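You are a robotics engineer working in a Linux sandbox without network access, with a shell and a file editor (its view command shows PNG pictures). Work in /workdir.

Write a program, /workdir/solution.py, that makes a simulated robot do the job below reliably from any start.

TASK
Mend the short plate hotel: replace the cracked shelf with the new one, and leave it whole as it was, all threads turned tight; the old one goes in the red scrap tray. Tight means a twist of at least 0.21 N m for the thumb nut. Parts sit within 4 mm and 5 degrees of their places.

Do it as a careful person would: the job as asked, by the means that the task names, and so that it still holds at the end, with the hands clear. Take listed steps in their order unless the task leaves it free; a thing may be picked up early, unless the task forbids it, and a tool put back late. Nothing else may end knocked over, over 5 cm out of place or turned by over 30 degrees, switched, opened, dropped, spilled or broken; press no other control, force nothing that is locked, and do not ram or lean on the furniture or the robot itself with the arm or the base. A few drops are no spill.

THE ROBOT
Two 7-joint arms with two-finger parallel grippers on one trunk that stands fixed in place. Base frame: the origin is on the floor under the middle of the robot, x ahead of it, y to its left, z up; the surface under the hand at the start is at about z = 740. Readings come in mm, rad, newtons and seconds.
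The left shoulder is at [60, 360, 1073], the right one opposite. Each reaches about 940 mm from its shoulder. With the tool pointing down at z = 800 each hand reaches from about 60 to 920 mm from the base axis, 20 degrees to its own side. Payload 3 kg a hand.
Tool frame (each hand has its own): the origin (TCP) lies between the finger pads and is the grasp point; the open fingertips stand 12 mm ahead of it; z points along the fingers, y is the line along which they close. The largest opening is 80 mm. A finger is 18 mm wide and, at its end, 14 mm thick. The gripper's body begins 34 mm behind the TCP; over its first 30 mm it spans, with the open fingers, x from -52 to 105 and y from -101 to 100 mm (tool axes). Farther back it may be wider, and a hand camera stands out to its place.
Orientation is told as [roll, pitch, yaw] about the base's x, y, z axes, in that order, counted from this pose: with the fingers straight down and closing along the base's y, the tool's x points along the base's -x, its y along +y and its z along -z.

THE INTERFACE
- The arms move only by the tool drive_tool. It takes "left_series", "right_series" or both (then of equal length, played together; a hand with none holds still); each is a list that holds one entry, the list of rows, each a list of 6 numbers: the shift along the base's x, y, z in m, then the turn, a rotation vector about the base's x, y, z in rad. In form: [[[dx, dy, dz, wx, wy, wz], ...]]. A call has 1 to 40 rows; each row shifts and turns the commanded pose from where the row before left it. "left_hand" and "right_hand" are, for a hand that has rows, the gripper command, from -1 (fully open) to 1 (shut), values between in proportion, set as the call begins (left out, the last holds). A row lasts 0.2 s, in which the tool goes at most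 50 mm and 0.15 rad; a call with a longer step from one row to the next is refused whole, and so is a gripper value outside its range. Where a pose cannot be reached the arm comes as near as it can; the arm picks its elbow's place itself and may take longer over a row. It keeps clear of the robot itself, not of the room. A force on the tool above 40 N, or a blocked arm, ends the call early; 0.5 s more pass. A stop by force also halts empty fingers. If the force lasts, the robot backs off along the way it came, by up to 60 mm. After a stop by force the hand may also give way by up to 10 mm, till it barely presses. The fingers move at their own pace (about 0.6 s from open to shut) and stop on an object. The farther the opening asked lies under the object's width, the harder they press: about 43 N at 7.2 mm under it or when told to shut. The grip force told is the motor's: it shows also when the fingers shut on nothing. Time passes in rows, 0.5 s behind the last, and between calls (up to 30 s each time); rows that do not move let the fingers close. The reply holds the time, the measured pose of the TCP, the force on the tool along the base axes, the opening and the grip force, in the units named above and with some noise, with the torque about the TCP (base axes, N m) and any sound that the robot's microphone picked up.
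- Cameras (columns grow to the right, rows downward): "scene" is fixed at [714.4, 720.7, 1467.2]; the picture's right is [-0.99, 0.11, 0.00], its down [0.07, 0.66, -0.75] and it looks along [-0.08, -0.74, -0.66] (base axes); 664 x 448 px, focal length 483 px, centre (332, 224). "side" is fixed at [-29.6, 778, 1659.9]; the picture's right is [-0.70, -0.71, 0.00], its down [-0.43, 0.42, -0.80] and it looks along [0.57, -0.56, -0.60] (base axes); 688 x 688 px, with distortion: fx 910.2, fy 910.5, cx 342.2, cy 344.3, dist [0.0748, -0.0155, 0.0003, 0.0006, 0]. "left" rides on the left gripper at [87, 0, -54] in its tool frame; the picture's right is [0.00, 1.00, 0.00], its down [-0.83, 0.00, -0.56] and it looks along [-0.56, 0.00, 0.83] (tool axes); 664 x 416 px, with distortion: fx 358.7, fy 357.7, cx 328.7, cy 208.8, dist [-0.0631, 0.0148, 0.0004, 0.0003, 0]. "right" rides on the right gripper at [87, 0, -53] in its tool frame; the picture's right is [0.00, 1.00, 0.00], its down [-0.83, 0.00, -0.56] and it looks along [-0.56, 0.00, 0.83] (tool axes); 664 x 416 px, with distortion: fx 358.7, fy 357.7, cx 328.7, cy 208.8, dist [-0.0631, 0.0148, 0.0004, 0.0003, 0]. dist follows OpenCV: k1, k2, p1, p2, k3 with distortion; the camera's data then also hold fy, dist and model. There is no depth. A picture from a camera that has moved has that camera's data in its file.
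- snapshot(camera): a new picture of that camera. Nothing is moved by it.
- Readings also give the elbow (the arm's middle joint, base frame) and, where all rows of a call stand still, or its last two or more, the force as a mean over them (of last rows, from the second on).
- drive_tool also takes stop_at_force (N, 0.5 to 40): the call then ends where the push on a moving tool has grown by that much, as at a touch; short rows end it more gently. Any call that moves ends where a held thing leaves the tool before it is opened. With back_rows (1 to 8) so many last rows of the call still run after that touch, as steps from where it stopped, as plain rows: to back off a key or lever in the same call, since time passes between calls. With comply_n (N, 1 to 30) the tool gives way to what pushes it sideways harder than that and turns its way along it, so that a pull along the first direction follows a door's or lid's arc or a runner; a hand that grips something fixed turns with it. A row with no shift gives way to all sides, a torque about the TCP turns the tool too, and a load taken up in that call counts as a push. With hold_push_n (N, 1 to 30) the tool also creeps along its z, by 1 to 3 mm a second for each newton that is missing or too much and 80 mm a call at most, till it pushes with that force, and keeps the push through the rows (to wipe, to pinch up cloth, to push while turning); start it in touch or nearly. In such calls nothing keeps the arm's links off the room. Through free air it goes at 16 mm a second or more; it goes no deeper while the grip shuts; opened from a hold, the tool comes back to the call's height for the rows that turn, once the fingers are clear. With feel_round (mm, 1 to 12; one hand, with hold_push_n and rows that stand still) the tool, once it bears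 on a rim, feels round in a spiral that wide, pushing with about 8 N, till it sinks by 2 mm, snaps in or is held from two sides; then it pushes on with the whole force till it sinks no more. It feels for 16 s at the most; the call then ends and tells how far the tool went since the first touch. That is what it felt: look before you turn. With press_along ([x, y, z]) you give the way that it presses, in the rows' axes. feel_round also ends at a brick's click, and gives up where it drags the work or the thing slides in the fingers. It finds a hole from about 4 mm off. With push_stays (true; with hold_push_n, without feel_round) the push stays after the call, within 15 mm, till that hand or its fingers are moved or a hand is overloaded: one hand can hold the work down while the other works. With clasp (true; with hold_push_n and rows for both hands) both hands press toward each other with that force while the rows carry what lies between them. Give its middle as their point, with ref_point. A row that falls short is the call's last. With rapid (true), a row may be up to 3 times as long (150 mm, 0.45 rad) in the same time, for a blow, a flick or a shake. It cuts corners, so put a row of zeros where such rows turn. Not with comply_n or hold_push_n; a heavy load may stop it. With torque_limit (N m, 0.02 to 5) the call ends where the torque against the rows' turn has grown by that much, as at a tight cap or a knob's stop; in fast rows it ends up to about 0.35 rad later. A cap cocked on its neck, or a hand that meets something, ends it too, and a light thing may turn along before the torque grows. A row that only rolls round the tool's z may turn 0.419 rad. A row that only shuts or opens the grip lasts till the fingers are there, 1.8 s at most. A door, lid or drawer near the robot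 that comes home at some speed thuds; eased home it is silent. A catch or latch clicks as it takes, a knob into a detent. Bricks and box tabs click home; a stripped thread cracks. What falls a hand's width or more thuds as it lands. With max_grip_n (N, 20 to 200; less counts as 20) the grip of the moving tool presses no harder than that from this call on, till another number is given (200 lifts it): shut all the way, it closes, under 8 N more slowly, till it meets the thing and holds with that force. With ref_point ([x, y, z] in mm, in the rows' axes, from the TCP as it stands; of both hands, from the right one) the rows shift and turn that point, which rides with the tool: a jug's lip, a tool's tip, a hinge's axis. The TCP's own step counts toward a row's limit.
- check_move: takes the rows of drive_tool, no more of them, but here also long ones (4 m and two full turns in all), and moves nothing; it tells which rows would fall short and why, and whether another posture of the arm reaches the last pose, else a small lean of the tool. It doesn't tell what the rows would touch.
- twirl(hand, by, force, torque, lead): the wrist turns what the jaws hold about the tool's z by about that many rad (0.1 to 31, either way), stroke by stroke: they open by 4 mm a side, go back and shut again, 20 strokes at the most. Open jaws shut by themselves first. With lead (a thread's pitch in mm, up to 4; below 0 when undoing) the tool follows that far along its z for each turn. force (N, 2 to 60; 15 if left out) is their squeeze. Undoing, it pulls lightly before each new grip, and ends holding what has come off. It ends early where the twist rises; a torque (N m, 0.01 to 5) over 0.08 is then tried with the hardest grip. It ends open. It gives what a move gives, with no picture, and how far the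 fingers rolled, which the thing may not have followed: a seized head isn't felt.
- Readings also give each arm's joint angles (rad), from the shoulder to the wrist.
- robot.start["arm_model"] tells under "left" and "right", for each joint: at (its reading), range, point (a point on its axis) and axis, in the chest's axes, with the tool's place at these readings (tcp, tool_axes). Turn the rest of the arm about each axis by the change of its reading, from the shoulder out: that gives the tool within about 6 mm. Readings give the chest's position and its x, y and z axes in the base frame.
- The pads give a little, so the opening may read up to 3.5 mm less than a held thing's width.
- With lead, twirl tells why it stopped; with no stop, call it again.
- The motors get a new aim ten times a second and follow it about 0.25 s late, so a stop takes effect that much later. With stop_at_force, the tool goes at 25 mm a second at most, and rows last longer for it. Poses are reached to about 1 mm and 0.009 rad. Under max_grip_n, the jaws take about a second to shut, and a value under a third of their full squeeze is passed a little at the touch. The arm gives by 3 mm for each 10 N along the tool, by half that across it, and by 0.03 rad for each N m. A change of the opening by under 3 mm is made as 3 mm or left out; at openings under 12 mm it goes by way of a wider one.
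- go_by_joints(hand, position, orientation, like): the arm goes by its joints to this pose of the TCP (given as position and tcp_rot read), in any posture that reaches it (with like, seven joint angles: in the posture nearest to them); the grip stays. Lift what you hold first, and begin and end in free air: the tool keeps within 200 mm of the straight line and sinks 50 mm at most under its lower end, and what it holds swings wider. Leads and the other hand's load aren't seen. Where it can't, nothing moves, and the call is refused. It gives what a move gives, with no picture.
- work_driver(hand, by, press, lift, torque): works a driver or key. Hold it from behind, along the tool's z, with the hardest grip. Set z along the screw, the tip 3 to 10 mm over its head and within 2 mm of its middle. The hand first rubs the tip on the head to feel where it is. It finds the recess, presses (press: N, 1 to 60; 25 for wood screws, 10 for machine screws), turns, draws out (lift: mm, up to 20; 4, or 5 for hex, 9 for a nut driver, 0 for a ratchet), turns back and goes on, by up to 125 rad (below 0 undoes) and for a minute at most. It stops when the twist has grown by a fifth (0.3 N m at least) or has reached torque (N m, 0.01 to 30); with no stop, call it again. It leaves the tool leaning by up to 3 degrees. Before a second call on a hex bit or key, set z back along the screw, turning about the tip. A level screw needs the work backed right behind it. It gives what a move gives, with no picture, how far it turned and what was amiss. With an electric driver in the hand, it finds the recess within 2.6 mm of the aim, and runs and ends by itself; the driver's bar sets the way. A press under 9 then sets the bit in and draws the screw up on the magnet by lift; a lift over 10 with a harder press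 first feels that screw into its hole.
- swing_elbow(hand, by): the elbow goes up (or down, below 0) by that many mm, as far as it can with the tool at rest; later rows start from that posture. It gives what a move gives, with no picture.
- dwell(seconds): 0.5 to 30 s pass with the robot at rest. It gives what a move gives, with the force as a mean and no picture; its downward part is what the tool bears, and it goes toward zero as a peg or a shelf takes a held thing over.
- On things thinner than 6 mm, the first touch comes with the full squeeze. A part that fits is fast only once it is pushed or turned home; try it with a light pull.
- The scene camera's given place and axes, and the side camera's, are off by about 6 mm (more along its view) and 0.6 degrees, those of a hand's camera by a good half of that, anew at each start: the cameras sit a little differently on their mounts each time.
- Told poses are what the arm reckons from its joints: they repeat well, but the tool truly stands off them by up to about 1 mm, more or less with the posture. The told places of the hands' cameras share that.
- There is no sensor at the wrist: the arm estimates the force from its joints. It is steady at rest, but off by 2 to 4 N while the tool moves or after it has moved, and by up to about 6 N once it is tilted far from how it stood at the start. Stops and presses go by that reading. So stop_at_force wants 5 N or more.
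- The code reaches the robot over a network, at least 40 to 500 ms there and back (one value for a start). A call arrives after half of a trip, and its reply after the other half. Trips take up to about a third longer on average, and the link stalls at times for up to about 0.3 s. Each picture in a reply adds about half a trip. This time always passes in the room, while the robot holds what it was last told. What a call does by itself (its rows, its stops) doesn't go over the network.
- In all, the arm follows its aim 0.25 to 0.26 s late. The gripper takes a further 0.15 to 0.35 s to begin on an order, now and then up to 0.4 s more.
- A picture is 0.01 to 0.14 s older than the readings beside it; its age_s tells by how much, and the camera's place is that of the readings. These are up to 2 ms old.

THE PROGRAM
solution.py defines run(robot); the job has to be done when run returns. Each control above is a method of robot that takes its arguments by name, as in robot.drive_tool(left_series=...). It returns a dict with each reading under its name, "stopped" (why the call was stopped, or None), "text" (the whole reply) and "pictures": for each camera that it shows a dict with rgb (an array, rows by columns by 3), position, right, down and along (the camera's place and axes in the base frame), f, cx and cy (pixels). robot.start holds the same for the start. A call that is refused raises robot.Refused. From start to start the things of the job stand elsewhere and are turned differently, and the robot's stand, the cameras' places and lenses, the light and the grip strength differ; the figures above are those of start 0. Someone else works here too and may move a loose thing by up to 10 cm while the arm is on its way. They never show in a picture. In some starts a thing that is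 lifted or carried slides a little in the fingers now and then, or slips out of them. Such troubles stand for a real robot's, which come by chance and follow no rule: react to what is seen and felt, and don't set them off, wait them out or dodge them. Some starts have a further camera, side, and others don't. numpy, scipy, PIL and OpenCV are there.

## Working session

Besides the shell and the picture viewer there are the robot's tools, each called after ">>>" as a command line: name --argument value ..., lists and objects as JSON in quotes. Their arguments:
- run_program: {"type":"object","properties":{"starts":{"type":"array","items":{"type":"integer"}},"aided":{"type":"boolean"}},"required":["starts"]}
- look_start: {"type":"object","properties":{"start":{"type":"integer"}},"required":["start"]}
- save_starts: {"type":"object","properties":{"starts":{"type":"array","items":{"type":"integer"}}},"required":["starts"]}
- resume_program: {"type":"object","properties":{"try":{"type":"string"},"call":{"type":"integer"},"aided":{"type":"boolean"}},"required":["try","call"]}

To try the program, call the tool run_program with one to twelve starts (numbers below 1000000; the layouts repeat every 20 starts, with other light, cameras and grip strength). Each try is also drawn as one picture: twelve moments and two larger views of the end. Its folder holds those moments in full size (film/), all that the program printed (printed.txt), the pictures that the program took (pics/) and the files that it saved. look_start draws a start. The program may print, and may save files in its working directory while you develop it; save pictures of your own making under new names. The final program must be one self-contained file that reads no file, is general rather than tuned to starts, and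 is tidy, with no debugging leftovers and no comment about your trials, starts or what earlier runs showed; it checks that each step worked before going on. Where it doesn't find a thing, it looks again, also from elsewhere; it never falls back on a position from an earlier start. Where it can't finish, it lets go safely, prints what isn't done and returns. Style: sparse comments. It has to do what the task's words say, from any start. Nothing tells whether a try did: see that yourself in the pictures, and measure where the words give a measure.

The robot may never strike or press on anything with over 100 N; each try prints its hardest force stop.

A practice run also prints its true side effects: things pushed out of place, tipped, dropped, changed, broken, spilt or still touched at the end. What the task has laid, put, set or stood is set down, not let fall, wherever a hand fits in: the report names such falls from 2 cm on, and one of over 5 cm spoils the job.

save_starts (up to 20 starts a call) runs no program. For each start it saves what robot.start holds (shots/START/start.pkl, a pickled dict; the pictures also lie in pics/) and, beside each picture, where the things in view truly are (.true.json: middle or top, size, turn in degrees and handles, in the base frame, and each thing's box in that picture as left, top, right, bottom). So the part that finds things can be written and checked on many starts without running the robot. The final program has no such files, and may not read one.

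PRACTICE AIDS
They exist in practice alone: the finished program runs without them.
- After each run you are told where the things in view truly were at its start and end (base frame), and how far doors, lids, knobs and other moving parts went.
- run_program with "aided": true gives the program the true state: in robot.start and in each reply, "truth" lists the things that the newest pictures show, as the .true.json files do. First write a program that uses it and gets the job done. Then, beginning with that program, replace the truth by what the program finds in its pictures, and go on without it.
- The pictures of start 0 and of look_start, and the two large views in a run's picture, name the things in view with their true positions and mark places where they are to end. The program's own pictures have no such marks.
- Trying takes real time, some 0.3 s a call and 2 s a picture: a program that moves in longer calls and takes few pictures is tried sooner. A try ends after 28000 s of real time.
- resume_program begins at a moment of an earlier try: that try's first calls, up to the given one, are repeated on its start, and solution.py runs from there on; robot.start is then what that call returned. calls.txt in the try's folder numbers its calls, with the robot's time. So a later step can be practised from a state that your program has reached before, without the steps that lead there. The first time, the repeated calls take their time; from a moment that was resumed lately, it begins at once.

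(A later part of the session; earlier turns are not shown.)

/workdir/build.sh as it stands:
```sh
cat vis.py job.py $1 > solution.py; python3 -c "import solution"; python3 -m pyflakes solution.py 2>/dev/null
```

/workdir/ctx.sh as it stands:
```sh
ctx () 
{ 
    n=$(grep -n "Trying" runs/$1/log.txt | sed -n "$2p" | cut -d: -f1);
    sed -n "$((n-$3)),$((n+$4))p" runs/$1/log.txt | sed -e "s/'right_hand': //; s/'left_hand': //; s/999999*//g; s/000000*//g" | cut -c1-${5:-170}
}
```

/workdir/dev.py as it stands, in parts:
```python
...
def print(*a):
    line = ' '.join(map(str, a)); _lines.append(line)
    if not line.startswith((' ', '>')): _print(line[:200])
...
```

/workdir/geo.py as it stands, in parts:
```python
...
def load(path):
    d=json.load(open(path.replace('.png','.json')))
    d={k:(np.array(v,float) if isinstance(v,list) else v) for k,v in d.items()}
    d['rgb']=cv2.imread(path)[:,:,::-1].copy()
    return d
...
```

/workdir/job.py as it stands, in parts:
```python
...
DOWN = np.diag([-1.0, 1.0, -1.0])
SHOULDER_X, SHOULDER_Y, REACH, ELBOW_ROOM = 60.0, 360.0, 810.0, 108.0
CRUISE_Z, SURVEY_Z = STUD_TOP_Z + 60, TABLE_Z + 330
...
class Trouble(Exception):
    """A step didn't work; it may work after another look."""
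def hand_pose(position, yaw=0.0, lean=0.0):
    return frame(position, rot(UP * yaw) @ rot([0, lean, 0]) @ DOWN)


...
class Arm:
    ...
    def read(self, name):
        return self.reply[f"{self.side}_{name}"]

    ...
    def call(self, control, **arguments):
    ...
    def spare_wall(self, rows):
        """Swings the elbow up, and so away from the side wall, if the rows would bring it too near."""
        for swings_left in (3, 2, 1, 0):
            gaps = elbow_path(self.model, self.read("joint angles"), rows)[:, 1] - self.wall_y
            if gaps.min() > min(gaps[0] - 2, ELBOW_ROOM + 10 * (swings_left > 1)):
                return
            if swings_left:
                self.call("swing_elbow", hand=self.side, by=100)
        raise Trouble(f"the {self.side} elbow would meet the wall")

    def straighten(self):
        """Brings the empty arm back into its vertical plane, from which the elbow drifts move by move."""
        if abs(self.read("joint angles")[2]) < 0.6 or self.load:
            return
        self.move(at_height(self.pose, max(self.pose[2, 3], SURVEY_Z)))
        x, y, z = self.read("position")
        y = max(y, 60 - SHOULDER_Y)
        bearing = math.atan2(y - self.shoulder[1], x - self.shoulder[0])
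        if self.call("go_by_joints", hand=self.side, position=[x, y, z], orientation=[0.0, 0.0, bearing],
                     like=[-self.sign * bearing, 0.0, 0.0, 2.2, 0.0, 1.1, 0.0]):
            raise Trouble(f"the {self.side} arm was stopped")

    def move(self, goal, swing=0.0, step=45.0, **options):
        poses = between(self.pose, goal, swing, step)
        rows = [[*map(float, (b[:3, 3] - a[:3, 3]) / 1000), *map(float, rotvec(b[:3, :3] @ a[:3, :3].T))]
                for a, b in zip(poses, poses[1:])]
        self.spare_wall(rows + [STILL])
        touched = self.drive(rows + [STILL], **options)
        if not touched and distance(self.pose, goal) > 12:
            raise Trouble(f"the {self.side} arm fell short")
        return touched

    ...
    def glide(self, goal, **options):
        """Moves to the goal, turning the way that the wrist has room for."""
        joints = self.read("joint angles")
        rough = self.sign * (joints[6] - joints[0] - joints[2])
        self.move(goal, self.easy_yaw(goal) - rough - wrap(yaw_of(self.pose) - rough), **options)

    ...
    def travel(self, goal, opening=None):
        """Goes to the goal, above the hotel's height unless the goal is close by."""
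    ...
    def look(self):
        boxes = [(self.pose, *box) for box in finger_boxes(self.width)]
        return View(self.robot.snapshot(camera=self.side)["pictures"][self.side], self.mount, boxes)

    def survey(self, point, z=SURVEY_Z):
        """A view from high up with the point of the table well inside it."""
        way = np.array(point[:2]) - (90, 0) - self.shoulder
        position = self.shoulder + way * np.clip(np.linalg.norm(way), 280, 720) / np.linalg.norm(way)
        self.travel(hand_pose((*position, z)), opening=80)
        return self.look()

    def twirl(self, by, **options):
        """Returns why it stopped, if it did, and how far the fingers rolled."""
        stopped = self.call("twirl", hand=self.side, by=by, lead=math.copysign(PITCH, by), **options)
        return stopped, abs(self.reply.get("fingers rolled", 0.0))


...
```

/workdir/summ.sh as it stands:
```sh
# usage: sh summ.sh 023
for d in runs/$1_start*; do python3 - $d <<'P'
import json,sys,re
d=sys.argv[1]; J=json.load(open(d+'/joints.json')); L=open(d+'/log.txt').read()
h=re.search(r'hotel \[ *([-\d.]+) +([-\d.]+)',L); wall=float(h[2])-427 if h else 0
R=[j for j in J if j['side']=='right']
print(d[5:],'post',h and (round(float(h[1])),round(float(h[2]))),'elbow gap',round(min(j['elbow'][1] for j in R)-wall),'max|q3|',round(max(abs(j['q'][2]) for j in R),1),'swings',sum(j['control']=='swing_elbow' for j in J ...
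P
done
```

>>> run_program --starts '[24,1,33,34,8,9,12,15]' --aided true

```text
start 24: the program ran to its end; ended at 304 s after 81 calls; force stops 0; side effects: none; picture: runs/023_start24/film.png
truly, at the start (base frame, mm): shelf middle [575.0, -21.0, 777.0], turned -90.0 degrees; shelf middle [575.0, -21.0, 812.0], turned -90.0 degrees; new shelf middle [483.0, 268.0, 757.0], turned -144.0 degrees; shelf middle [575.0, -21.0, 882.0], turned -90.0 degrees; thumb nut middle [575.0, -105.0, 910.0], turned -90.0 degrees; cracked shelf middle [575.0, -21.0, 847.0], turned -90.0 degrees; scrap top [595.0, -310.0, 744.0], turned -90.0 degrees; red scrap tray middle [595.0, -310.0, 755.0], turned -90.0 degrees; blue well insert middle [540.0, 420.0, 753.0], turned -90.0 degrees; green well insert middle [615.0, 420.0, 753.0], turned -90.0 degrees
truly, at the end (base frame, mm): shelf middle [575.0, -21.0, 777.0], turned -90.0 degrees; shelf middle [575.0, -21.0, 811.0], turned -90.0 degrees; new shelf middle [483.0, 268.0, 757.0], turned -144.0 degrees; shelf middle [575.0, -21.0, 881.0], turned -90.0 degrees; thumb nut middle [450.0, -395.0, 749.0], turned 75.0 degrees; cracked shelf middle [575.0, -21.0, 846.0], turned -90.0 degrees; scrap top [595.0, -310.0, 744.0], turned -90.0 degrees; red scrap tray middle [595.0, -310.0, 755.0], turned -90.0 degrees; blue well insert middle [540.0, 420.0, 753.0], turned -90.0 degrees; green well insert middle [540.0, 492.0, 753.0], turned -90.0 degrees; yellow well insert middle [540.0, 565.0, 753.0], turned -90.0 degrees; green well insert middle [615.0, 420.0, 753.0], turned -90.0 degrees; blue well insert middle [615.0, 492.0, 753.0], turned -90.0 degrees; yellow well insert middle [615.0, 565.0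, 753.0], turned -90.0 degrees; leaflet middle [911.0, -25.0, 873.0], turned -94.0 degrees; deep lid middle [725.0, 495.0, 764.0], turned -88.0 degrees
Trying to put the top shelf aside: the right arm was stopped.
Trying to put the top shelf aside: the right elbow would meet the wall.
Trying to put the top shelf aside: the right elbow would meet the wall.
Trying to put the top shelf aside: the right elbow would meet the wall.
Trying to put the top shelf aside: the right elbow would meet the wall.
Trying to put the top shelf aside: the right elbow would meet the wall.
Trying to put the top shelf aside: the right elbow would meet the wall.
Trying to put the top shelf aside: the right elbow would meet the wall.
Not done: put the top shelf aside; put the cracked shelf in the scrap tray; fit the new shelf; put the top shelf back; screw the thumb nut on tight; see that the cracked shelf is still in the tray

start 1: the program ran to its end; ended at 699 s after 232 calls; force stops 0; side effects: none; picture: runs/023_start1/film.png
truly, at the start (base frame, mm): shelf middle [775.0, -21.0, 777.0], turned -90.0 degrees; shelf middle [775.0, -21.0, 812.0], turned -90.0 degrees; new shelf middle [728.0, 273.0, 757.0], turned 5.0 degrees; shelf middle [775.0, -21.0, 882.0], turned -90.0 degrees; thumb nut middle [775.0, -105.0, 910.0], turned -90.0 degrees; cracked shelf middle [775.0, -21.0, 847.0], turned -90.0 degrees; scrap top [795.0, -310.0, 744.0], turned -90.0 degrees
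truly, at the end (base frame, mm): shelf middle [775.0, -21.0, 777.0], turned -90.0 degrees; shelf middle [775.0, -21.0, 812.0], turned -90.0 degrees; new shelf middle [775.0, -21.0, 847.0], turned -90.0 degrees; shelf middle [775.0, -21.0, 882.0], turned -90.0 degrees; thumb nut middle [775.0, -105.0, 910.0], turned 132.0 degrees; cracked shelf middle [798.0, -304.0, 761.0], turned -90.0 degrees; scrap top [795.0, -310.0, 744.0], turned -90.0 degrees; blue well insert middle [740.0, 420.0, 753.0], turned -90.0 degrees; green well insert middle [740.0, 492.0, 753.0], turned -90.0 degrees; red scrap tray middle [795.0, -310.0, 755.0], turned -90.0 degrees; green well insert middle [815.0, 420.0, 753.0], turned -90.0 degrees; blue well insert middle [815.0, 492.0, 753.0], turned -90.0 degrees; yellow well insert middle [815.0, 565.0, 753.0], turned -90.0 degrees; deep lid middle [925.0, 495.0, 764.0], turned -88.0 degrees
The thumb nut withstands 0.36 N m.
The hotel is mended and the cracked shelf is in the scrap tray.

start 33: the program ran to its end; ended at 719 s after 232 calls; force stops 0; side effects: none; picture: runs/023_start33/film.png
truly, at the start (base frame, mm): shelf middle [675.0, -21.0, 777.0], turned -90.0 degrees; shelf middle [675.0, -21.0, 812.0], turned -90.0 degrees; new shelf middle [788.0, 258.0, 757.0], turned -156.0 degrees; shelf middle [675.0, -21.0, 882.0], turned -90.0 degrees; thumb nut middle [675.0, -105.0, 910.0], turned -90.0 degrees; cracked shelf middle [675.0, -21.0, 847.0], turned -90.0 degrees; scrap top [695.0, -310.0, 744.0], turned -90.0 degrees
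truly, at the end (base frame, mm): shelf middle [675.0, -21.0, 777.0], turned -90.0 degrees; shelf middle [675.0, -21.0, 812.0], turned -90.0 degrees; new shelf middle [675.0, -21.0, 847.0], turned -90.0 degrees; shelf middle [675.0, -21.0, 882.0], turned -90.0 degrees; thumb nut middle [675.0, -105.0, 910.0], turned 118.0 degrees; cracked shelf middle [696.0, -302.0, 761.0], turned -90.0 degrees; scrap top [695.0, -310.0, 744.0], turned -90.0 degrees; blue well insert middle [640.0, 420.0, 753.0], turned -90.0 degrees; red scrap tray middle [695.0, -310.0, 755.0], turned -90.0 degrees; green well insert middle [715.0, 420.0, 753.0], turned -90.0 degrees
The thumb nut withstands 0.36 N m.
The hotel is mended and the cracked shelf is in the scrap tray.

start 34: the program ran to its end; ended at 722 s after 250 calls; force stops 0; side effects: none; picture: runs/023_start34/film.png
truly, at the start (base frame, mm): shelf middle [675.0, -21.0, 777.0], turned -90.0 degrees; shelf middle [675.0, -21.0, 812.0], turned -90.0 degrees; new shelf middle [729.0, 226.0, 757.0], turned 148.0 degrees; shelf middle [675.0, -20.0, 882.0], turned -90.0 degrees; thumb nut middle [675.0, -105.0, 910.0], turned -90.0 degrees; cracked shelf middle [675.0, -21.0, 847.0], turned -90.0 degrees; scrap top [695.0, -310.0, 744.0], turned -90.0 degrees; red scrap tray middle [695.0, -310.0, 755.0], turned -90.0 degrees
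truly, at the end (base frame, mm): shelf middle [675.0, -21.0, 777.0], turned -90.0 degrees; shelf middle [675.0, -21.0, 812.0], turned -90.0 degrees; new shelf middle [675.0, -21.0, 847.0], turned -90.0 degrees; shelf middle [675.0, -21.0, 882.0], turned -90.0 degrees; thumb nut middle [675.0, -105.0, 910.0], turned 95.0 degrees; cracked shelf middle [697.0, -302.0, 761.0], turned -90.0 degrees; scrap top [695.0, -310.0, 744.0], turned -90.0 degrees; blue well insert middle [640.0, 420.0, 753.0], turned -90.0 degrees; green well insert middle [640.0, 492.0, 753.0], turned -90.0 degrees; red scrap tray middle [695.0, -310.0, 755.0], turned -90.0 degrees; yellow well insert middle [640.0, 565.0, 753.0], turned -90.0 degrees; green well insert middle [715.0, 420.0, 753.0], turned -90.0 degrees; blue well insert middle [715.0, 492.0, 753.0], turned -90.0 degrees; yellow well insert middle [715.0, 565.0, 753.0], turned -90.0 degrees; deep lid middle [825.0, 495.0, 764.0], turned -88.0 degrees; leaflet middle [924.0, -136.0, 873.0], turned -97.0 degrees
The thumb nut withstands 0.42 N m.
The hotel is mended and the cracked shelf is in the scrap tray.

start 8: the program ran to its end; ended at 756 s after 249 calls; force stops 0; side effects: none; picture: runs/023_start8/film.png
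truly, at the start (base frame, mm): shelf middle [575.0, -121.0, 777.0], turned -90.0 degrees; shelf middle [575.0, -121.0, 812.0], turned -90.0 degrees; new shelf middle [610.0, 207.0, 757.0], turned -12.0 degrees; shelf middle [575.0, -121.0, 882.0], turned -90.0 degrees; thumb nut middle [575.0, -205.0, 910.0], turned -90.0 degrees; cracked shelf middle [575.0, -121.0, 847.0], turned -90.0 degrees; scrap top [595.0, -410.0, 744.0], turned -90.0 degrees; red scrap tray middle [595.0, -410.0, 755.0], turned -90.0 degrees
truly, at the end (base frame, mm): shelf middle [575.0, -121.0, 777.0], turned -90.0 degrees; shelf middle [575.0, -121.0, 812.0], turned -90.0 degrees; new shelf middle [575.0, -121.0, 847.0], turned -90.0 degrees; shelf middle [575.0, -121.0, 882.0], turned -90.0 degrees; thumb nut middle [575.0, -205.0, 910.0], turned 96.0 degrees; cracked shelf middle [597.0, -403.0, 761.0], turned -89.0 degrees; scrap top [595.0, -410.0, 744.0], turned -90.0 degrees; red scrap tray middle [595.0, -410.0, 755.0], turned -90.0 degrees; blue well insert middle [540.0, 320.0, 753.0], turned -90.0 degrees; green well insert middle [540.0, 392.0, 753.0], turned -90.0 degrees; green well insert middle [615.0, 320.0, 753.0], turned -90.0 degrees; blue well insert middle [615.0, 392.0, 753.0], turned -90.0 degrees; deep lid middle [725.0, 395.0, 764.0], turned -88.0 degrees
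The thumb nut withstands 0.37 N m.
The hotel is mended and the cracked shelf is in the scrap tray.

start 9: the program ran to its end; ended at 774 s after 242 calls; force stops 0; side effects: none; picture: runs/023_start9/film.png
truly, at the start (base frame, mm): shelf middle [575.0, -21.0, 777.0], turned -90.0 degrees; shelf middle [575.0, -21.0, 812.0], turned -90.0 degrees; new shelf middle [588.0, 216.0, 757.0], turned -101.0 degrees; shelf middle [575.0, -21.0, 882.0], turned -90.0 degrees; thumb nut middle [575.0, -105.0, 910.0], turned -90.0 degrees; cracked shelf middle [575.0, -21.0, 847.0], turned -90.0 degrees; scrap top [595.0, -310.0, 744.0], turned -90.0 degrees; red scrap tray middle [595.0, -310.0, 755.0], turned -90.0 degrees; leaflet middle [815.0, -132.0, 873.0], turned -96.0 degrees
truly, at the end (base frame, mm): shelf middle [575.0, -21.0, 777.0], turned -90.0 degrees; shelf middle [575.0, -21.0, 812.0], turned -90.0 degrees; new shelf middle [575.0, -21.0, 847.0], turned -90.0 degrees; shelf middle [575.0, -21.0, 882.0], turned -90.0 degrees; thumb nut middle [575.0, -105.0, 910.0], turned 115.0 degrees; cracked shelf middle [597.0, -301.0, 761.0], turned -90.0 degrees; scrap top [595.0, -310.0, 744.0], turned -90.0 degrees; blue well insert middle [540.0, 420.0, 753.0], turned -90.0 degrees; red scrap tray middle [595.0, -310.0, 755.0], turned -90.0 degrees; green well insert middle [615.0, 420.0, 753.0], turned -90.0 degrees; leaflet middle [815.0, -132.0, 873.0], turned -96.0 degrees
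The thumb nut withstands 0.32 N m.
The hotel is mended and the cracked shelf is in the scrap tray.

start 12: the program ran to its end; ended at 738 s after 238 calls; force stops 0; side effects: none; picture: runs/023_start12/film.png
truly, at the start (base frame, mm): shelf middle [625.0, -71.0, 777.0], turned -90.0 degrees; shelf middle [625.0, -71.0, 812.0], turned -90.0 degrees; new shelf middle [646.0, 158.0, 757.0], turned -7.0 degrees; shelf middle [625.0, -71.0, 882.0], turned -90.0 degrees; thumb nut middle [625.0, -155.0, 910.0], turned -90.0 degrees; cracked shelf middle [625.0, -71.0, 847.0], turned -90.0 degrees; scrap top [645.0, -360.0, 744.0], turned -90.0 degrees
truly, at the end (base frame, mm): shelf middle [625.0, -71.0, 777.0], turned -90.0 degrees; shelf middle [625.0, -71.0, 812.0], turned -90.0 degrees; new shelf middle [625.0, -71.0, 847.0], turned -90.0 degrees; shelf middle [625.0, -71.0, 882.0], turned -90.0 degrees; thumb nut middle [625.0, -155.0, 910.0], turned 91.0 degrees; cracked shelf middle [646.0, -354.0, 761.0], turned -90.0 degrees; scrap top [645.0, -360.0, 744.0], turned -90.0 degrees; blue well insert middle [590.0, 370.0, 753.0], turned -90.0 degrees; green well insert middle [590.0, 442.0, 753.0], turned -90.0 degrees; red scrap tray middle [645.0, -360.0, 755.0], turned -90.0 degrees; yellow well insert middle [590.0, 515.0, 753.0], turned -90.0 degrees; green well insert middle [665.0, 370.0, 753.0], turned -90.0 degrees; blue well insert middle [665.0, 442.0, 753.0], turned -90.0 degrees; yellow well insert middle [665.0, 515.0, 753.0], turned -90.0 degrees; deep lid middle [775.0, 445.0, 764.0], turned -88.0 degrees
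The thumb nut withstands 0.64 N m.
The hotel is mended and the cracked shelf is in the scrap tray.

start 15: the program ran to its end; ended at 729 s after 236 calls; force stops 0; side effects: none; picture: runs/023_start15/film.png
truly, at the start (base frame, mm): shelf middle [675.0, -21.0, 777.0], turned -90.0 degrees; shelf middle [675.0, -21.0, 812.0], turned -90.0 degrees; new shelf middle [663.0, 287.0, 757.0], turned 25.0 degrees; shelf middle [675.0, -20.0, 882.0], turned -90.0 degrees; thumb nut middle [675.0, -105.0, 910.0], turned -90.0 degrees; cracked shelf middle [675.0, -21.0, 847.0], turned -90.0 degrees; scrap top [695.0, -310.0, 744.0], turned -90.0 degrees; blue well insert middle [640.0, 420.0, 753.0], turned -90.0 degrees; green well insert middle [715.0, 420.0, 753.0], turned -90.0 degrees; red scrap tray middle [695.0, -310.0, 755.0], turned -90.0 degrees
truly, at the end (base frame, mm): shelf middle [675.0, -21.0, 777.0], turned -90.0 degrees; shelf middle [675.0, -21.0, 812.0], turned -90.0 degrees; new shelf middle [675.0, -21.0, 847.0], turned -90.0 degrees; shelf middle [675.0, -21.0, 882.0], turned -90.0 degrees; thumb nut middle [675.0, -105.0, 910.0], turned 117.0 degrees; cracked shelf middle [697.0, -303.0, 761.0], turned -90.0 degrees; scrap top [695.0, -310.0, 744.0], turned -90.0 degrees; blue well insert middle [640.0, 420.0, 753.0], turned -90.0 degrees; green well insert middle [640.0, 492.0, 753.0], turned -90.0 degrees; red scrap tray middle [695.0, -310.0, 755.0], turned -90.0 degrees
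Trying to put the cracked shelf in the scrap tray: the cracked shelf slipped out of the fingers.
The thumb nut withstands 0.37 N m.
The hotel is mended and the cracked shelf is in the scrap tray.
```

```bash
cd /workdir; sh summ.sh 023; . ./ctx.sh; ctx 023_start24 1 32 22 230; python3 - <<'E'
import json,numpy as np
np.set_printoptions(precision=2,suppress=True,linewidth=200)
J=[j for j in json.load(open('runs/023_start24/joints.json')) if j['side']=='right']
for j in J:
    if 240<j['t']<275: print(int(j['t']),j['control'][:5],np.array(j['pose'])[:3,3].round(),np.array(j['q']),np.array(j['elbow']).round())
E
```

```text
023_start1 post (775, -104) elbow gap 126 max|q3| 0.7 swings 0 joints 0 leant 0 twist ['0.36'] grips [('r', '-1.57', '0'), ('l', '1.57', '0')]
023_start12 post (625, -155) elbow gap 158 max|q3| 0.9 swings 0 joints 1 leant 0 twist ['0.08', '0.64'] grips [('r', '-1.57', '0'), ('l', '1.57', '0')]
023_start15 post (675, -104) elbow gap 132 max|q3| 0.9 swings 0 joints 1 leant 0 twist ['0.37'] grips [('r', '-1.57', '0'), ('l', '1.57', '0')]
023_start24 post (575, -104) elbow gap 84 max|q3| 1.1 swings 27 joints 1 leant 2 twist [] grips []
023_start33 post (675, -104) elbow gap 130 max|q3| 0.9 swings 0 joints 1 leant 0 twist ['0.36'] grips [('r', '-1.57', '0'), ('l', '-1.57', '0')]
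023_start34 post (674, -104) elbow gap 129 max|q3| 0.9 swings 0 joints 1 leant 0 twist ['0.26', '0.09', '0.42'] grips [('r', '-1.57', '0'), ('l', '-1.57', '0')]
023_start8 post (574, -205) elbow gap 169 max|q3| 2.0 swings 0 joints 2 leant 0 twist ['0.10', '0.24', '0.37'] grips [('r', '-1.57', '0'), ('l', '1.57', '0')]
023_start9 post (574, -104) elbow gap 117 max|q3| 2.4 swings 4 joints 2 leant 0 twist ['0.32'] grips [('r', '-1.57', '0'), ('l', '3.14', '0')]
    r 241 drive [ 455.7 -349.6  777.3] y0.00 F[1.7, 2.2, -1.1] M-0.27 w30.5 q-0.3,0.2,0.32 e-390  
    r 242 swing [ 455.7 -349.4  777.2] y0.00 F[1.7, 2.4, -1.1] M-0.27 w30.5 q-0.3,0.2,0.32 e-390 by=100 
    r 243 swing [ 455.7 -349.4  777.2] y0.00 F[1.6, 2.4, -1.1] M-0.28 w30.5 q-0.3,0.2,0.32 e-390 by=100 
    r 245 drive [ 451.  -394.9  776.6] y0.01 F[0.9, 0.6, -0.7] M-0.01 w30.5 q-0.4,0.2,0.20 e-409  
      T shelf [575.0, -21.0, 881.0] -90.0 1
      T thumb nut [451.0, -395.0, 771.0] 75.0 1
      T cracked shelf [575.0, -21.0, 846.0] -90.0 1
  = match thumb nut [ 452.8 -394.7  761.5] h90.3 t1.0 share 0.71 moved [ 0.3 -1.9  2. ]
  = measure_load slid [ 0.3 -1.9 -0.  -1.1  0.4  0. ]
    r 246 swing [ 451.1 -394.6  776.7] y0.01 F[0.8, 0.6, -0.6] M0.01 w30.5 q-0.4,0.2,0.20 e-408 by=100 
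    r 248 swing [ 451.1 -394.6  776.7] y0.01 F[0.9, 0.6, -0.6] M-0.01 w30.5 q-0.4,0.2,0.20 e-408 by=100 
    r 249 drive [ 449.7 -394.9  776.6] y0.00 F[0.4, 0.5, -0.6] M-0.02 w30.5 q-0.4,0.2,0.16 e-413  
    r 250 swing [ 449.7 -395.   776.7] y0.00 F[0.5, 0.4, -0.7] M-0.01 w30.5 q-0.4,0.2,0.16 e-413 by=100 
    r 251 swing [ 449.7 -395.   776.6] y0.00 F[0.3, 0.4, -0.6] M-0.03 w30.5 q-0.4,0.2,0.16 e-413 by=100 
    r 254 drive [ 449.6 -395.5  755.5] y0.00 F[1.2, 0.0, -0.5] M-0.06 w30.5 q-0.4,0.2,0.21 e-415 force=6 ['stopped in row 9 : F changed by as much as was asked; the commanded po']
      T thumb nut [450.0, -395.0, 750.0] 75.0 2
  = match thumb nut [ 451.1 -395.1  740.2] h90.3 t0.6 share 0.75 moved [-0.1  0.2 -0.3]
  = measure_load slid [ 0.1 -1.7 -0.3 -0.3  0.3 -0. ]
> leave right  
    r 256 drive [ 449.6 -395.5  755.5] y0.00 F[1.1, 0.1, -0.7] M-0.05 w57.5 q-0.4,0.2,0.21 e-414 _hand=-0.45 
    r 257 drive [ 449.6 -395.5  755.5] y0.00 F[1.1, 0.2, -0.7] M-0.05 w57.5 q-0.4,0.2,0.21 e-414 _hand=-0.45 
    r 259 drive [ 449.7 -395.2  799.6] y0.00 F[1.5, 1.1, -1.2] M-0.08 w57.5 q-0.5,0.3,0.09 e-405  
      T thumb nut [450.0, -395.0, 749.0] 75.0 0
  = match thumb nut [ 451.3 -395.4  738.8] h90.2 t1.0 share 0.86 moved [-0.7 -0.4 -1.2]
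> remove_top
> unstack top shelf 
    r 261 drive [ 449.6 -395.2  975. ] y0.01 F[0.3, 1.4, -1.5] M-0.04 w57.5 q-0.5,0.4,-0.26 e-309  
    r 264 drive [ 294.2 -175.2 1069.5] y-0.00 F[1.0, 0.9, -1.8] M-0.14 w79.4 q-0.0,0.6,0.18 e-303 _hand=-1.0 
  = choose_spot top shelf [-280.  245.] hotel [ 574.8 -104.2  865. ] h90.2 t0.0 mount [-0.5 -1.9 -1. ]
> take right top shelf 
    r 266 drive [ 294.6 -175.  1070.5] y-0.00 F[1.1, 1.0, -1.8] M-0.10 w79.4 q-0.0,0.6,0.18 e-303  
    r 268 go_by [ 292.5 -178.1 1077.4] y0.56 F[1.6, 1.1, -1.1] M-0.30 w79.4 q0.5,0.1,0.02 e-447 ition=[294.6, -175.0, 1070.5] ation=[0.0, 0.0, 0.6677363521318178] like=[0.6677363521318178, 0.0, 0.0, 2.2, 0.0, 1.1, 0.0] ['the right
Trying to put the top shelf aside: the right arm was stopped.
> let_go
> find top shelf
    r 270 drive [ 575.4 -104.8  994.7] y0.01 F[0.3, 0.4, -2.0] M-0.04 w79.4 q0.3,0.1,0.47 e-306 _hand=-1.0 ['the right forearm leant on something, up to 8 N']
  = match top shelf [ 574.4 -104.7  865.8] h90.2 t1.2 share 0.90 moved [-0.5  0.4  0.8]
  = match top shelf [ 574.3 -104.7  865.9] h90.1 t1.2 share 0.90 moved [-0.5  0.4 -8.1]
  = match top shelf [ 574.3 -104.7  865.9] h90.1 t1.2 share 0.90 moved [ -0.5   0.4 -17.1]
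  = match top shelf [ 573.1 -104.4  898.8] h90.6 t0.9 share 0.04 moved [-0.2  1.6  6.8]
  = match top shelf [ 571.4 -106.4  903.8] h90.6 t1.7 share 0.20 moved [-2.2  3.4  2.8]
  = match top shelf [ 563.8 -110.1  912.9] h91.0 t3.0 share 0.22 moved [-5.9 11.   2.9]
> remove_top
> unstack top shelf 
    r 273 swing [ 575.3 -104.9  995.2] y0.01 F[0.5, 0.4, -2.0] M-0.03 w79.4 q0.3,0.1,0.47 e-307 by=100 
    r 274 swing [ 575.3 -104.9  995.2] y0.01 F[0.5, 0.4, -2.0] M-0.04 w79.4 q0.3,0.1,0.47 e-307 by=100 
    r 275 swing [ 575.3 -104.9  995.2] y0.01 F[0.4, 0.3, -2.0] M-0.03 w79.4 q0.3,0.1,0.47 e-307 by=100 
Trying to put the top shelf aside: the right elbow would meet the wall.
> let_go
> find top shelf
  = match top shelf [ 574.5 -104.7  865.7] h90.2 t1.2 share 0.90 moved [-0.5  0.3  0.7]
  = match top shelf [ 574.5 -104.7  865.8] h90.2 t1.2 share 0.90 moved [-0.5  0.3 -8.2]
  = match top shelf [ 574.4 -104.8  865.8] h90.1 t1.2 share 0.90 moved [ -0.6   0.4 -17.2]
  = match top shelf [ 571.5 -106.3  903.5] h90.7 t1.8 share 0.19 moved [-2.1  3.3 11.5]
  = match top shelf [ 571.3 -106.5  903.8] h90.6 t1.9 share 0.19 moved [-2.2  3.5  2.8]
240 drive [ 456. -350.  777.] [-0.28  0.3   0.21  2.69 -0.4   0.17  0.32] [ 230. -390. 1350.]
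242 swing [ 456. -349.  777.] [-0.28  0.3   0.21  2.69 -0.4   0.17  0.32] [ 230. -390. 1350.]
243 swing [ 456. -349.  777.] [-0.28  0.3   0.21  2.69 -0.4   0.17  0.32] [ 230. -390. 1350.]
244 drive [ 451. -395.  777.] [-0.39  0.3   0.21  2.69 -0.4   0.17  0.2 ] [ 225. -409. 1351.]
246 swing [ 451. -395.  777.] [-0.39  0.3   0.21  2.69 -0.4   0.17  0.2 ] [ 225. -408. 1351.]
247 swing [ 451. -395.  777.] [-0.39  0.3   0.21  2.69 -0.4   0.17  0.2 ] [ 225. -408. 1351.]
248 drive [ 450. -395.  777.] [-0.43  0.3   0.25  2.7  -0.36  0.18  0.16] [ 224. -413. 1351.]
249 swing [ 450. -395.  777.] [-0.43  0.3   0.25  2.7  -0.36  0.18  0.16] [ 224. -413. 1351.]
251 swing [ 450. -395.  777.] [-0.43  0.3   0.25  2.7  -0.36  0.18  0.16] [ 224. -413. 1351.]
253 drive [ 450. -396.  756.] [-0.36  0.38  0.16  2.67 -0.42  0.12  0.21] [ 245. -415. 1337.]
255 drive [ 450. -396.  756.] [-0.36  0.38  0.16  2.67 -0.42  0.12  0.21] [ 245. -414. 1337.]
257 drive [ 450. -396.  756.] [-0.36  0.38  0.16  2.67 -0.42  0.12  0.21] [ 245. -414. 1337.]
258 drive [ 450. -395.  800.] [-0.5   0.22  0.34  2.72 -0.27  0.24  0.09] [ 200. -405. 1364.]
261 drive [ 450. -395.  975.] [-0.52 -0.35  0.45  2.68  0.22  0.81 -0.26] [  43. -309. 1395.]
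263 drive [ 294. -175. 1070.] [-0.04 -1.    0.61  2.76  0.53  1.33  0.18] [-168. -303. 1300.]
265 drive [ 295. -175. 1070.] [-0.04 -1.    0.61  2.75  0.53  1.33  0.18] [-167. -303. 1300.]
267 go_by [ 292. -178. 1077.] [ 0.54 -0.85  0.11  2.78  0.09  1.21  0.02] [-102. -447. 1343.]
270 drive [ 575. -105.  995.] [ 0.33  0.17  0.13  2.06 -0.03  0.92  0.47] [ 182. -306. 1371.]
272 swing [ 575. -105.  995.] [ 0.33  0.16  0.13  2.07 -0.03  0.91  0.47] [ 181. -307. 1372.]
273 swing [ 575. -105.  995.] [ 0.33  0.16  0.13  2.07 -0.03  0.91  0.47] [ 181. -307. 1372.]
274 swing [ 575. -105.  995.] [ 0.33  0.16  0.13  2.07 -0.03  0.91  0.47] [ 181. -307. 1372.]
```

```bash
cd /workdir; python3 - <<'E'
s=open('job.py').read()
def rep(a,b):
    global s
    assert s.count(a)==1,a
    s=s.replace(a,b)
rep(s[s.index("    def straighten(self):"):s.index("    def move(self, goal, swing")],'''    def straighten(self):
        """The elbow drifts move by move. It is brought back where the upper arm stands upright and has room."""
        if self.load or -0.5 < self.read("joint angles")[2] < 0.3:
            return
        home = [SHOULDER_X + 500, self.sign * (SHOULDER_Y - 100), SURVEY_Z]
        self.glide(hand_pose(home))
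        if self.call("go_by_joints", hand=self.side, position=home, orientation=[0.0, 0.0, 0.0],
                     like=[0.3, -0.1, -0.1, 2.2, 0.0, 1.1, 0.2]):
            raise Trouble(f"the {self.side} arm was stopped")

''')
rep(s[s.index('''        """A view from high up'''):s.index("    def twirl(self")],'''        """A view from high up with the point of the table well inside it. Near the robot the hand leans back."""
        way = np.array(point[:2]) - (90, 0) - self.shoulder
        way *= min(720 / np.linalg.norm(way), 1)
        short = max(math.sqrt(max(400 ** 2 - way[1] ** 2, 200 ** 2)) - way[0], 0)
        self.travel(hand_pose((*(self.shoulder + way + (short, 0)), z), lean=min(short / 250, 0.7)), opening=80)
        return self.look()

''')
rep("810.0, 108.0","810.0, 102.0")
rep("""        for swings_left in (3, 2, 1, 0):""","""        for swings_left in (2, 1, 0):""")
rep("ELBOW_ROOM + 10 * (swings_left > 1)","ELBOW_ROOM + 10 * bool(swings_left)")
open('job.py','w').write(s)
E
sh build.sh dev.py
```

```text
(no output)
```

>>> run_program --starts '[24,9,8,4,29,16]' --aided true

```text
start 24: the program ran to its end; ended at 308 s after 79 calls; force stops 0; side effects: none; picture: runs/024_start24/film.png
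truly, at the start (base frame, mm): shelf middle [575.0, -21.0, 777.0], turned -90.0 degrees; shelf middle [575.0, -21.0, 812.0], turned -90.0 degrees; new shelf middle [483.0, 268.0, 757.0], turned -144.0 degrees; shelf middle [575.0, -21.0, 882.0], turned -90.0 degrees; thumb nut middle [575.0, -105.0, 910.0], turned -90.0 degrees; cracked shelf middle [575.0, -21.0, 847.0], turned -90.0 degrees; scrap top [595.0, -310.0, 744.0], turned -90.0 degrees; red scrap tray middle [595.0, -310.0, 755.0], turned -90.0 degrees; blue well insert middle [540.0, 420.0, 753.0], turned -90.0 degrees; green well insert middle [615.0, 420.0, 753.0], turned -90.0 degrees
truly, at the end (base frame, mm): shelf middle [575.0, -21.0, 777.0], turned -90.0 degrees; shelf middle [575.0, -21.0, 811.0], turned -90.0 degrees; new shelf middle [483.0, 268.0, 757.0], turned -144.0 degrees; shelf middle [575.0, -21.0, 881.0], turned -90.0 degrees; thumb nut middle [454.0, -346.0, 749.0], turned -61.0 degrees; cracked shelf middle [575.0, -21.0, 846.0], turned -90.0 degrees; scrap top [595.0, -310.0, 744.0], turned -90.0 degrees; red scrap tray middle [595.0, -310.0, 755.0], turned -90.0 degrees; blue well insert middle [540.0, 420.0, 753.0], turned -90.0 degrees; green well insert middle [540.0, 492.0, 753.0], turned -90.0 degrees; yellow well insert middle [540.0, 565.0, 753.0], turned -90.0 degrees; green well insert middle [615.0, 420.0, 753.0], turned -90.0 degrees; blue well insert middle [615.0, 492.0, 753.0], turned -90.0 degrees; yellow well insert middle [615.0, 565.0, 753.0], turned -90.0 degrees; deep lid middle [725.0, 495.0, 764.0], turned -88.0 degrees
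Trying to take the thumb nut off: the thumb nut slipped out of the fingers.
Trying to take the thumb nut off: the thumb nut slipped out of the fingers.
Letting go: the right elbow would meet the wall.
Trying to take the thumb nut off: the right elbow would meet the wall.
Letting go: the right elbow would meet the wall.
Trying to take the thumb nut off: the right elbow would meet the wall.
Letting go: the right elbow would meet the wall.
Trying to take the thumb nut off: the right elbow would meet the wall.
Letting go: the right elbow would meet the wall.
Trying to take the thumb nut off: the right elbow would meet the wall.
Letting go: the right elbow would meet the wall.
Trying to take the thumb nut off: the right elbow would meet the wall.
Letting go: the right elbow would meet the wall.
Trying to take the thumb nut off: the right elbow would meet the wall.
Not done: take the thumb nut off; put the top shelf aside; put the cracked shelf in the scrap tray; fit the new shelf; put the top shelf back; screw the thumb nut on tight; see that the cracked shelf 
Letting go: the right elbow would meet the wall.

start 9: the program ran to its end; ended at 770 s after 244 calls; force stops 0; side effects: none; picture: runs/024_start9/film.png
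truly, at the start (base frame, mm): shelf middle [575.0, -21.0, 777.0], turned -90.0 degrees; shelf middle [575.0, -21.0, 812.0], turned -90.0 degrees; new shelf middle [588.0, 216.0, 757.0], turned -101.0 degrees; shelf middle [575.0, -21.0, 882.0], turned -90.0 degrees; thumb nut middle [575.0, -105.0, 910.0], turned -90.0 degrees; cracked shelf middle [575.0, -21.0, 847.0], turned -90.0 degrees; scrap top [595.0, -310.0, 744.0], turned -90.0 degrees; red scrap tray middle [595.0, -310.0, 755.0], turned -90.0 degrees; leaflet middle [815.0, -132.0, 873.0], turned -96.0 degrees
truly, at the end (base frame, mm): shelf middle [575.0, -21.0, 777.0], turned -90.0 degrees; shelf middle [575.0, -21.0, 812.0], turned -90.0 degrees; new shelf middle [575.0, -21.0, 847.0], turned -90.0 degrees; shelf middle [575.0, -21.0, 882.0], turned -90.0 degrees; thumb nut middle [575.0, -105.0, 910.0], turned 119.0 degrees; cracked shelf middle [598.0, -302.0, 761.0], turned -90.0 degrees; scrap top [595.0, -310.0, 744.0], turned -90.0 degrees; blue well insert middle [540.0, 420.0, 753.0], turned -90.0 degrees; red scrap tray middle [595.0, -310.0, 755.0], turned -90.0 degrees; green well insert middle [615.0, 420.0, 753.0], turned -90.0 degrees; leaflet middle [815.0, -132.0, 873.0], turned -96.0 degrees
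The thumb nut withstands 0.40 N m.
The hotel is mended and the cracked shelf is in the scrap tray.

start 8: the program ran to its end; ended at 751 s after 233 calls; force stops 0; side effects: none; picture: runs/024_start8/film.png
truly, at the start (base frame, mm): shelf middle [575.0, -121.0, 777.0], turned -90.0 degrees; shelf middle [575.0, -121.0, 812.0], turned -90.0 degrees; new shelf middle [610.0, 207.0, 757.0], turned -12.0 degrees; shelf middle [575.0, -121.0, 882.0], turned -90.0 degrees; thumb nut middle [575.0, -205.0, 910.0], turned -90.0 degrees; cracked shelf middle [575.0, -121.0, 847.0], turned -90.0 degrees; scrap top [595.0, -410.0, 744.0], turned -90.0 degrees; red scrap tray middle [595.0, -410.0, 755.0], turned -90.0 degrees
truly, at the end (base frame, mm): shelf middle [575.0, -121.0, 777.0], turned -90.0 degrees; shelf middle [575.0, -121.0, 812.0], turned -90.0 degrees; new shelf middle [575.0, -121.0, 847.0], turned -90.0 degrees; shelf middle [575.0, -121.0, 882.0], turned -90.0 degrees; thumb nut middle [575.0, -205.0, 910.0], turned 119.0 degrees; cracked shelf middle [598.0, -402.0, 761.0], turned -90.0 degrees; scrap top [595.0, -410.0, 744.0], turned -90.0 degrees; blue well insert middle [540.0, 320.0, 753.0], turned -90.0 degrees; green well insert middle [540.0, 392.0, 753.0], turned -90.0 degrees; red scrap tray middle [595.0, -410.0, 755.0], turned -90.0 degrees; green well insert middle [615.0, 320.0, 753.0], turned -90.0 degrees; blue well insert middle [615.0, 392.0, 753.0], turned -90.0 degrees; deep lid middle [725.0, 395.0, 764.0], turned -88.0 degrees
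The thumb nut withstands 0.35 N m.
The hotel is mended and the cracked shelf is in the scrap tray.

start 4: the program ran to its end; ended at 834 s after 303 calls; force stops 0; side effects: none; picture: runs/024_start4/film.png
truly, at the start (base frame, mm): shelf middle [575.0, -21.0, 777.0], turned -90.0 degrees; shelf middle [575.0, -21.0, 812.0], turned -90.0 degrees; new shelf middle [483.0, 268.0, 757.0], turned -144.0 degrees; shelf middle [575.0, -21.0, 882.0], turned -90.0 degrees; thumb nut middle [575.0, -105.0, 910.0], turned -90.0 degrees; cracked shelf middle [575.0, -21.0, 847.0], turned -90.0 degrees; scrap top [595.0, -310.0, 744.0], turned -90.0 degrees; red scrap tray middle [595.0, -310.0, 755.0], turned -90.0 degrees; blue well insert middle [540.0, 420.0, 753.0], turned -90.0 degrees; green well insert middle [615.0, 420.0, 753.0], turned -90.0 degrees
truly, at the end (base frame, mm): shelf middle [575.0, -21.0, 777.0], turned -90.0 degrees; shelf middle [575.0, -21.0, 812.0], turned -90.0 degrees; new shelf middle [575.0, -21.0, 847.0], turned -90.0 degrees; shelf middle [575.0, -21.0, 882.0], turned -90.0 degrees; thumb nut middle [575.0, -105.0, 910.0], turned 97.0 degrees; cracked shelf middle [596.0, -302.0, 761.0], turned -90.0 degrees; scrap top [595.0, -310.0, 744.0], turned -90.0 degrees; blue well insert middle [540.0, 420.0, 753.0], turned -90.0 degrees; green well insert middle [540.0, 492.0, 753.0], turned -90.0 degrees; red scrap tray middle [595.0, -310.0, 755.0], turned -90.0 degrees; yellow well insert middle [540.0, 565.0, 753.0], turned -90.0 degrees; green well insert middle [615.0, 420.0, 753.0], turned -90.0 degrees; blue well insert middle [615.0, 492.0, 753.0], turned -90.0 degrees; yellow well insert middle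 [615.0, 565.0, 753.0], turned -90.0 degrees; deep lid middle [725.0, 495.0, 764.0], turned -88.0 degrees
Trying to put the cracked shelf in the scrap tray: the cracked shelf slipped out of the fingers.
Trying to fit the new shelf: the new shelf slipped out of the fingers.
Trying to fit the new shelf: the new shelf slipped out of the fingers.
The thumb nut withstands 0.35 N m.
The hotel is mended and the cracked shelf is in the scrap tray.

start 29: the program ran to its end; ended at 803 s after 256 calls; force stops 0; side effects: none; picture: runs/024_start29/film.png
truly, at the start (base frame, mm): shelf middle [575.0, -21.0, 777.0], turned -90.0 degrees; shelf middle [575.0, -21.0, 812.0], turned -90.0 degrees; new shelf middle [588.0, 216.0, 757.0], turned -101.0 degrees; shelf middle [575.0, -21.0, 882.0], turned -90.0 degrees; thumb nut middle [575.0, -105.0, 910.0], turned -90.0 degrees; cracked shelf middle [575.0, -21.0, 847.0], turned -90.0 degrees; scrap top [595.0, -310.0, 744.0], turned -90.0 degrees; red scrap tray middle [595.0, -310.0, 755.0], turned -90.0 degrees; leaflet middle [815.0, -132.0, 873.0], turned -96.0 degrees
truly, at the end (base frame, mm): shelf middle [575.0, -21.0, 777.0], turned -90.0 degrees; shelf middle [575.0, -21.0, 812.0], turned -90.0 degrees; new shelf middle [575.0, -21.0, 847.0], turned -90.0 degrees; shelf middle [575.0, -21.0, 882.0], turned -90.0 degrees; thumb nut middle [575.0, -105.0, 910.0], turned 109.0 degrees; cracked shelf middle [597.0, -304.0, 761.0], turned -90.0 degrees; scrap top [595.0, -310.0, 744.0], turned -90.0 degrees; blue well insert middle [540.0, 420.0, 753.0], turned -90.0 degrees; red scrap tray middle [595.0, -310.0, 755.0], turned -90.0 degrees; green well insert middle [615.0,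 420.0, 753.0], turned -90.0 degrees; deep lid middle [725.0, 495.0, 764.0], turned -88.0 degrees; leaflet middle [815.0, -132.0, 873.0], turned -96.0 degrees
Trying to fit the new shelf: the new shelf is not where it was.
The thumb nut withstands 0.31 N m.
The hotel is mended and the cracked shelf is in the scrap tray.

start 16: the program ran to its end; ended at 496 s after 183 calls; force stops 0; side effects: none; picture: runs/024_start16/film.png
truly, at the start (base frame, mm): shelf middle [575.0, -21.0, 777.0], turned -90.0 degrees; shelf middle [575.0, -21.0, 812.0], turned -90.0 degrees; new shelf middle [393.0, 162.0, 757.0], turned -60.0 degrees; shelf middle [575.0, -21.0, 882.0], turned -90.0 degrees; thumb nut middle [575.0, -105.0, 910.0], turned -90.0 degrees; cracked shelf middle [575.0, -21.0, 847.0], turned -90.0 degrees; scrap top [595.0, -310.0, 744.0], turned -90.0 degrees; red scrap tray middle [595.0, -310.0, 755.0], turned -90.0 degrees
truly, at the end (base frame, mm): shelf middle [575.0, -21.0, 776.0], turned -90.0 degrees; shelf middle [575.0, -21.0, 811.0], turned -90.0 degrees; new shelf middle [380.0, -12.0, 757.0], turned -90.0 degrees; shelf middle [330.0, -300.0, 757.0], turned -90.0 degrees; thumb nut middle [447.0, -394.0, 749.0], turned 92.0 degrees; cracked shelf middle [597.0, -302.0, 761.0], turned -90.0 degrees; scrap top [595.0, -310.0, 744.0], turned -90.0 degrees; red scrap tray middle [595.0, -310.0, 755.0], turned -90.0 degrees; green well insert middle [540.0, 492.0, 753.0], turned -90.0 degrees; blue well insert middle [540.0, 420.0, 753.0], turned -90.0 degrees; yellow well insert middle [540.0, 565.0, 753.0], turned -90.0 degrees; blue well insert middle [615.0, 492.0, 753.0], turned -90.0 degrees; green well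 insert middle [615.0, 420.0, 753.0], turned -90.0 degrees; yellow well insert middle [615.0, 565.0, 753.0], turned -90.0 degrees; deep lid middle [725.0, 495.0, 764.0], turned -88.0 degrees
Trying to fit the new shelf: the right elbow would meet the wall.
Letting go: the right elbow would meet the wall.
Trying to fit the new shelf: the right elbow would meet the wall.
Letting go: the right elbow would meet the wall.
Trying to fit the new shelf: the right elbow would meet the wall.
Letting go: the right elbow would meet the wall.
Trying to fit the new shelf: the right elbow would meet the wall.
Letting go: the right elbow would meet the wall.
Trying to fit the new shelf: the right elbow would meet the wall.
Letting go: the right elbow would meet the wall.
Trying to fit the new shelf: the right elbow would meet the wall.
Letting go: the right elbow would meet the wall.
Trying to fit the new shelf: the right elbow would meet the wall.
Letting go: the right elbow would meet the wall.
Trying to fit the new shelf: the right elbow would meet the wall.
Not done: fit the new shelf; put the top shelf back; screw the thumb nut on tight; see that the cracked shelf is still in the tray
Letting go: the right elbow would meet the wall.
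```

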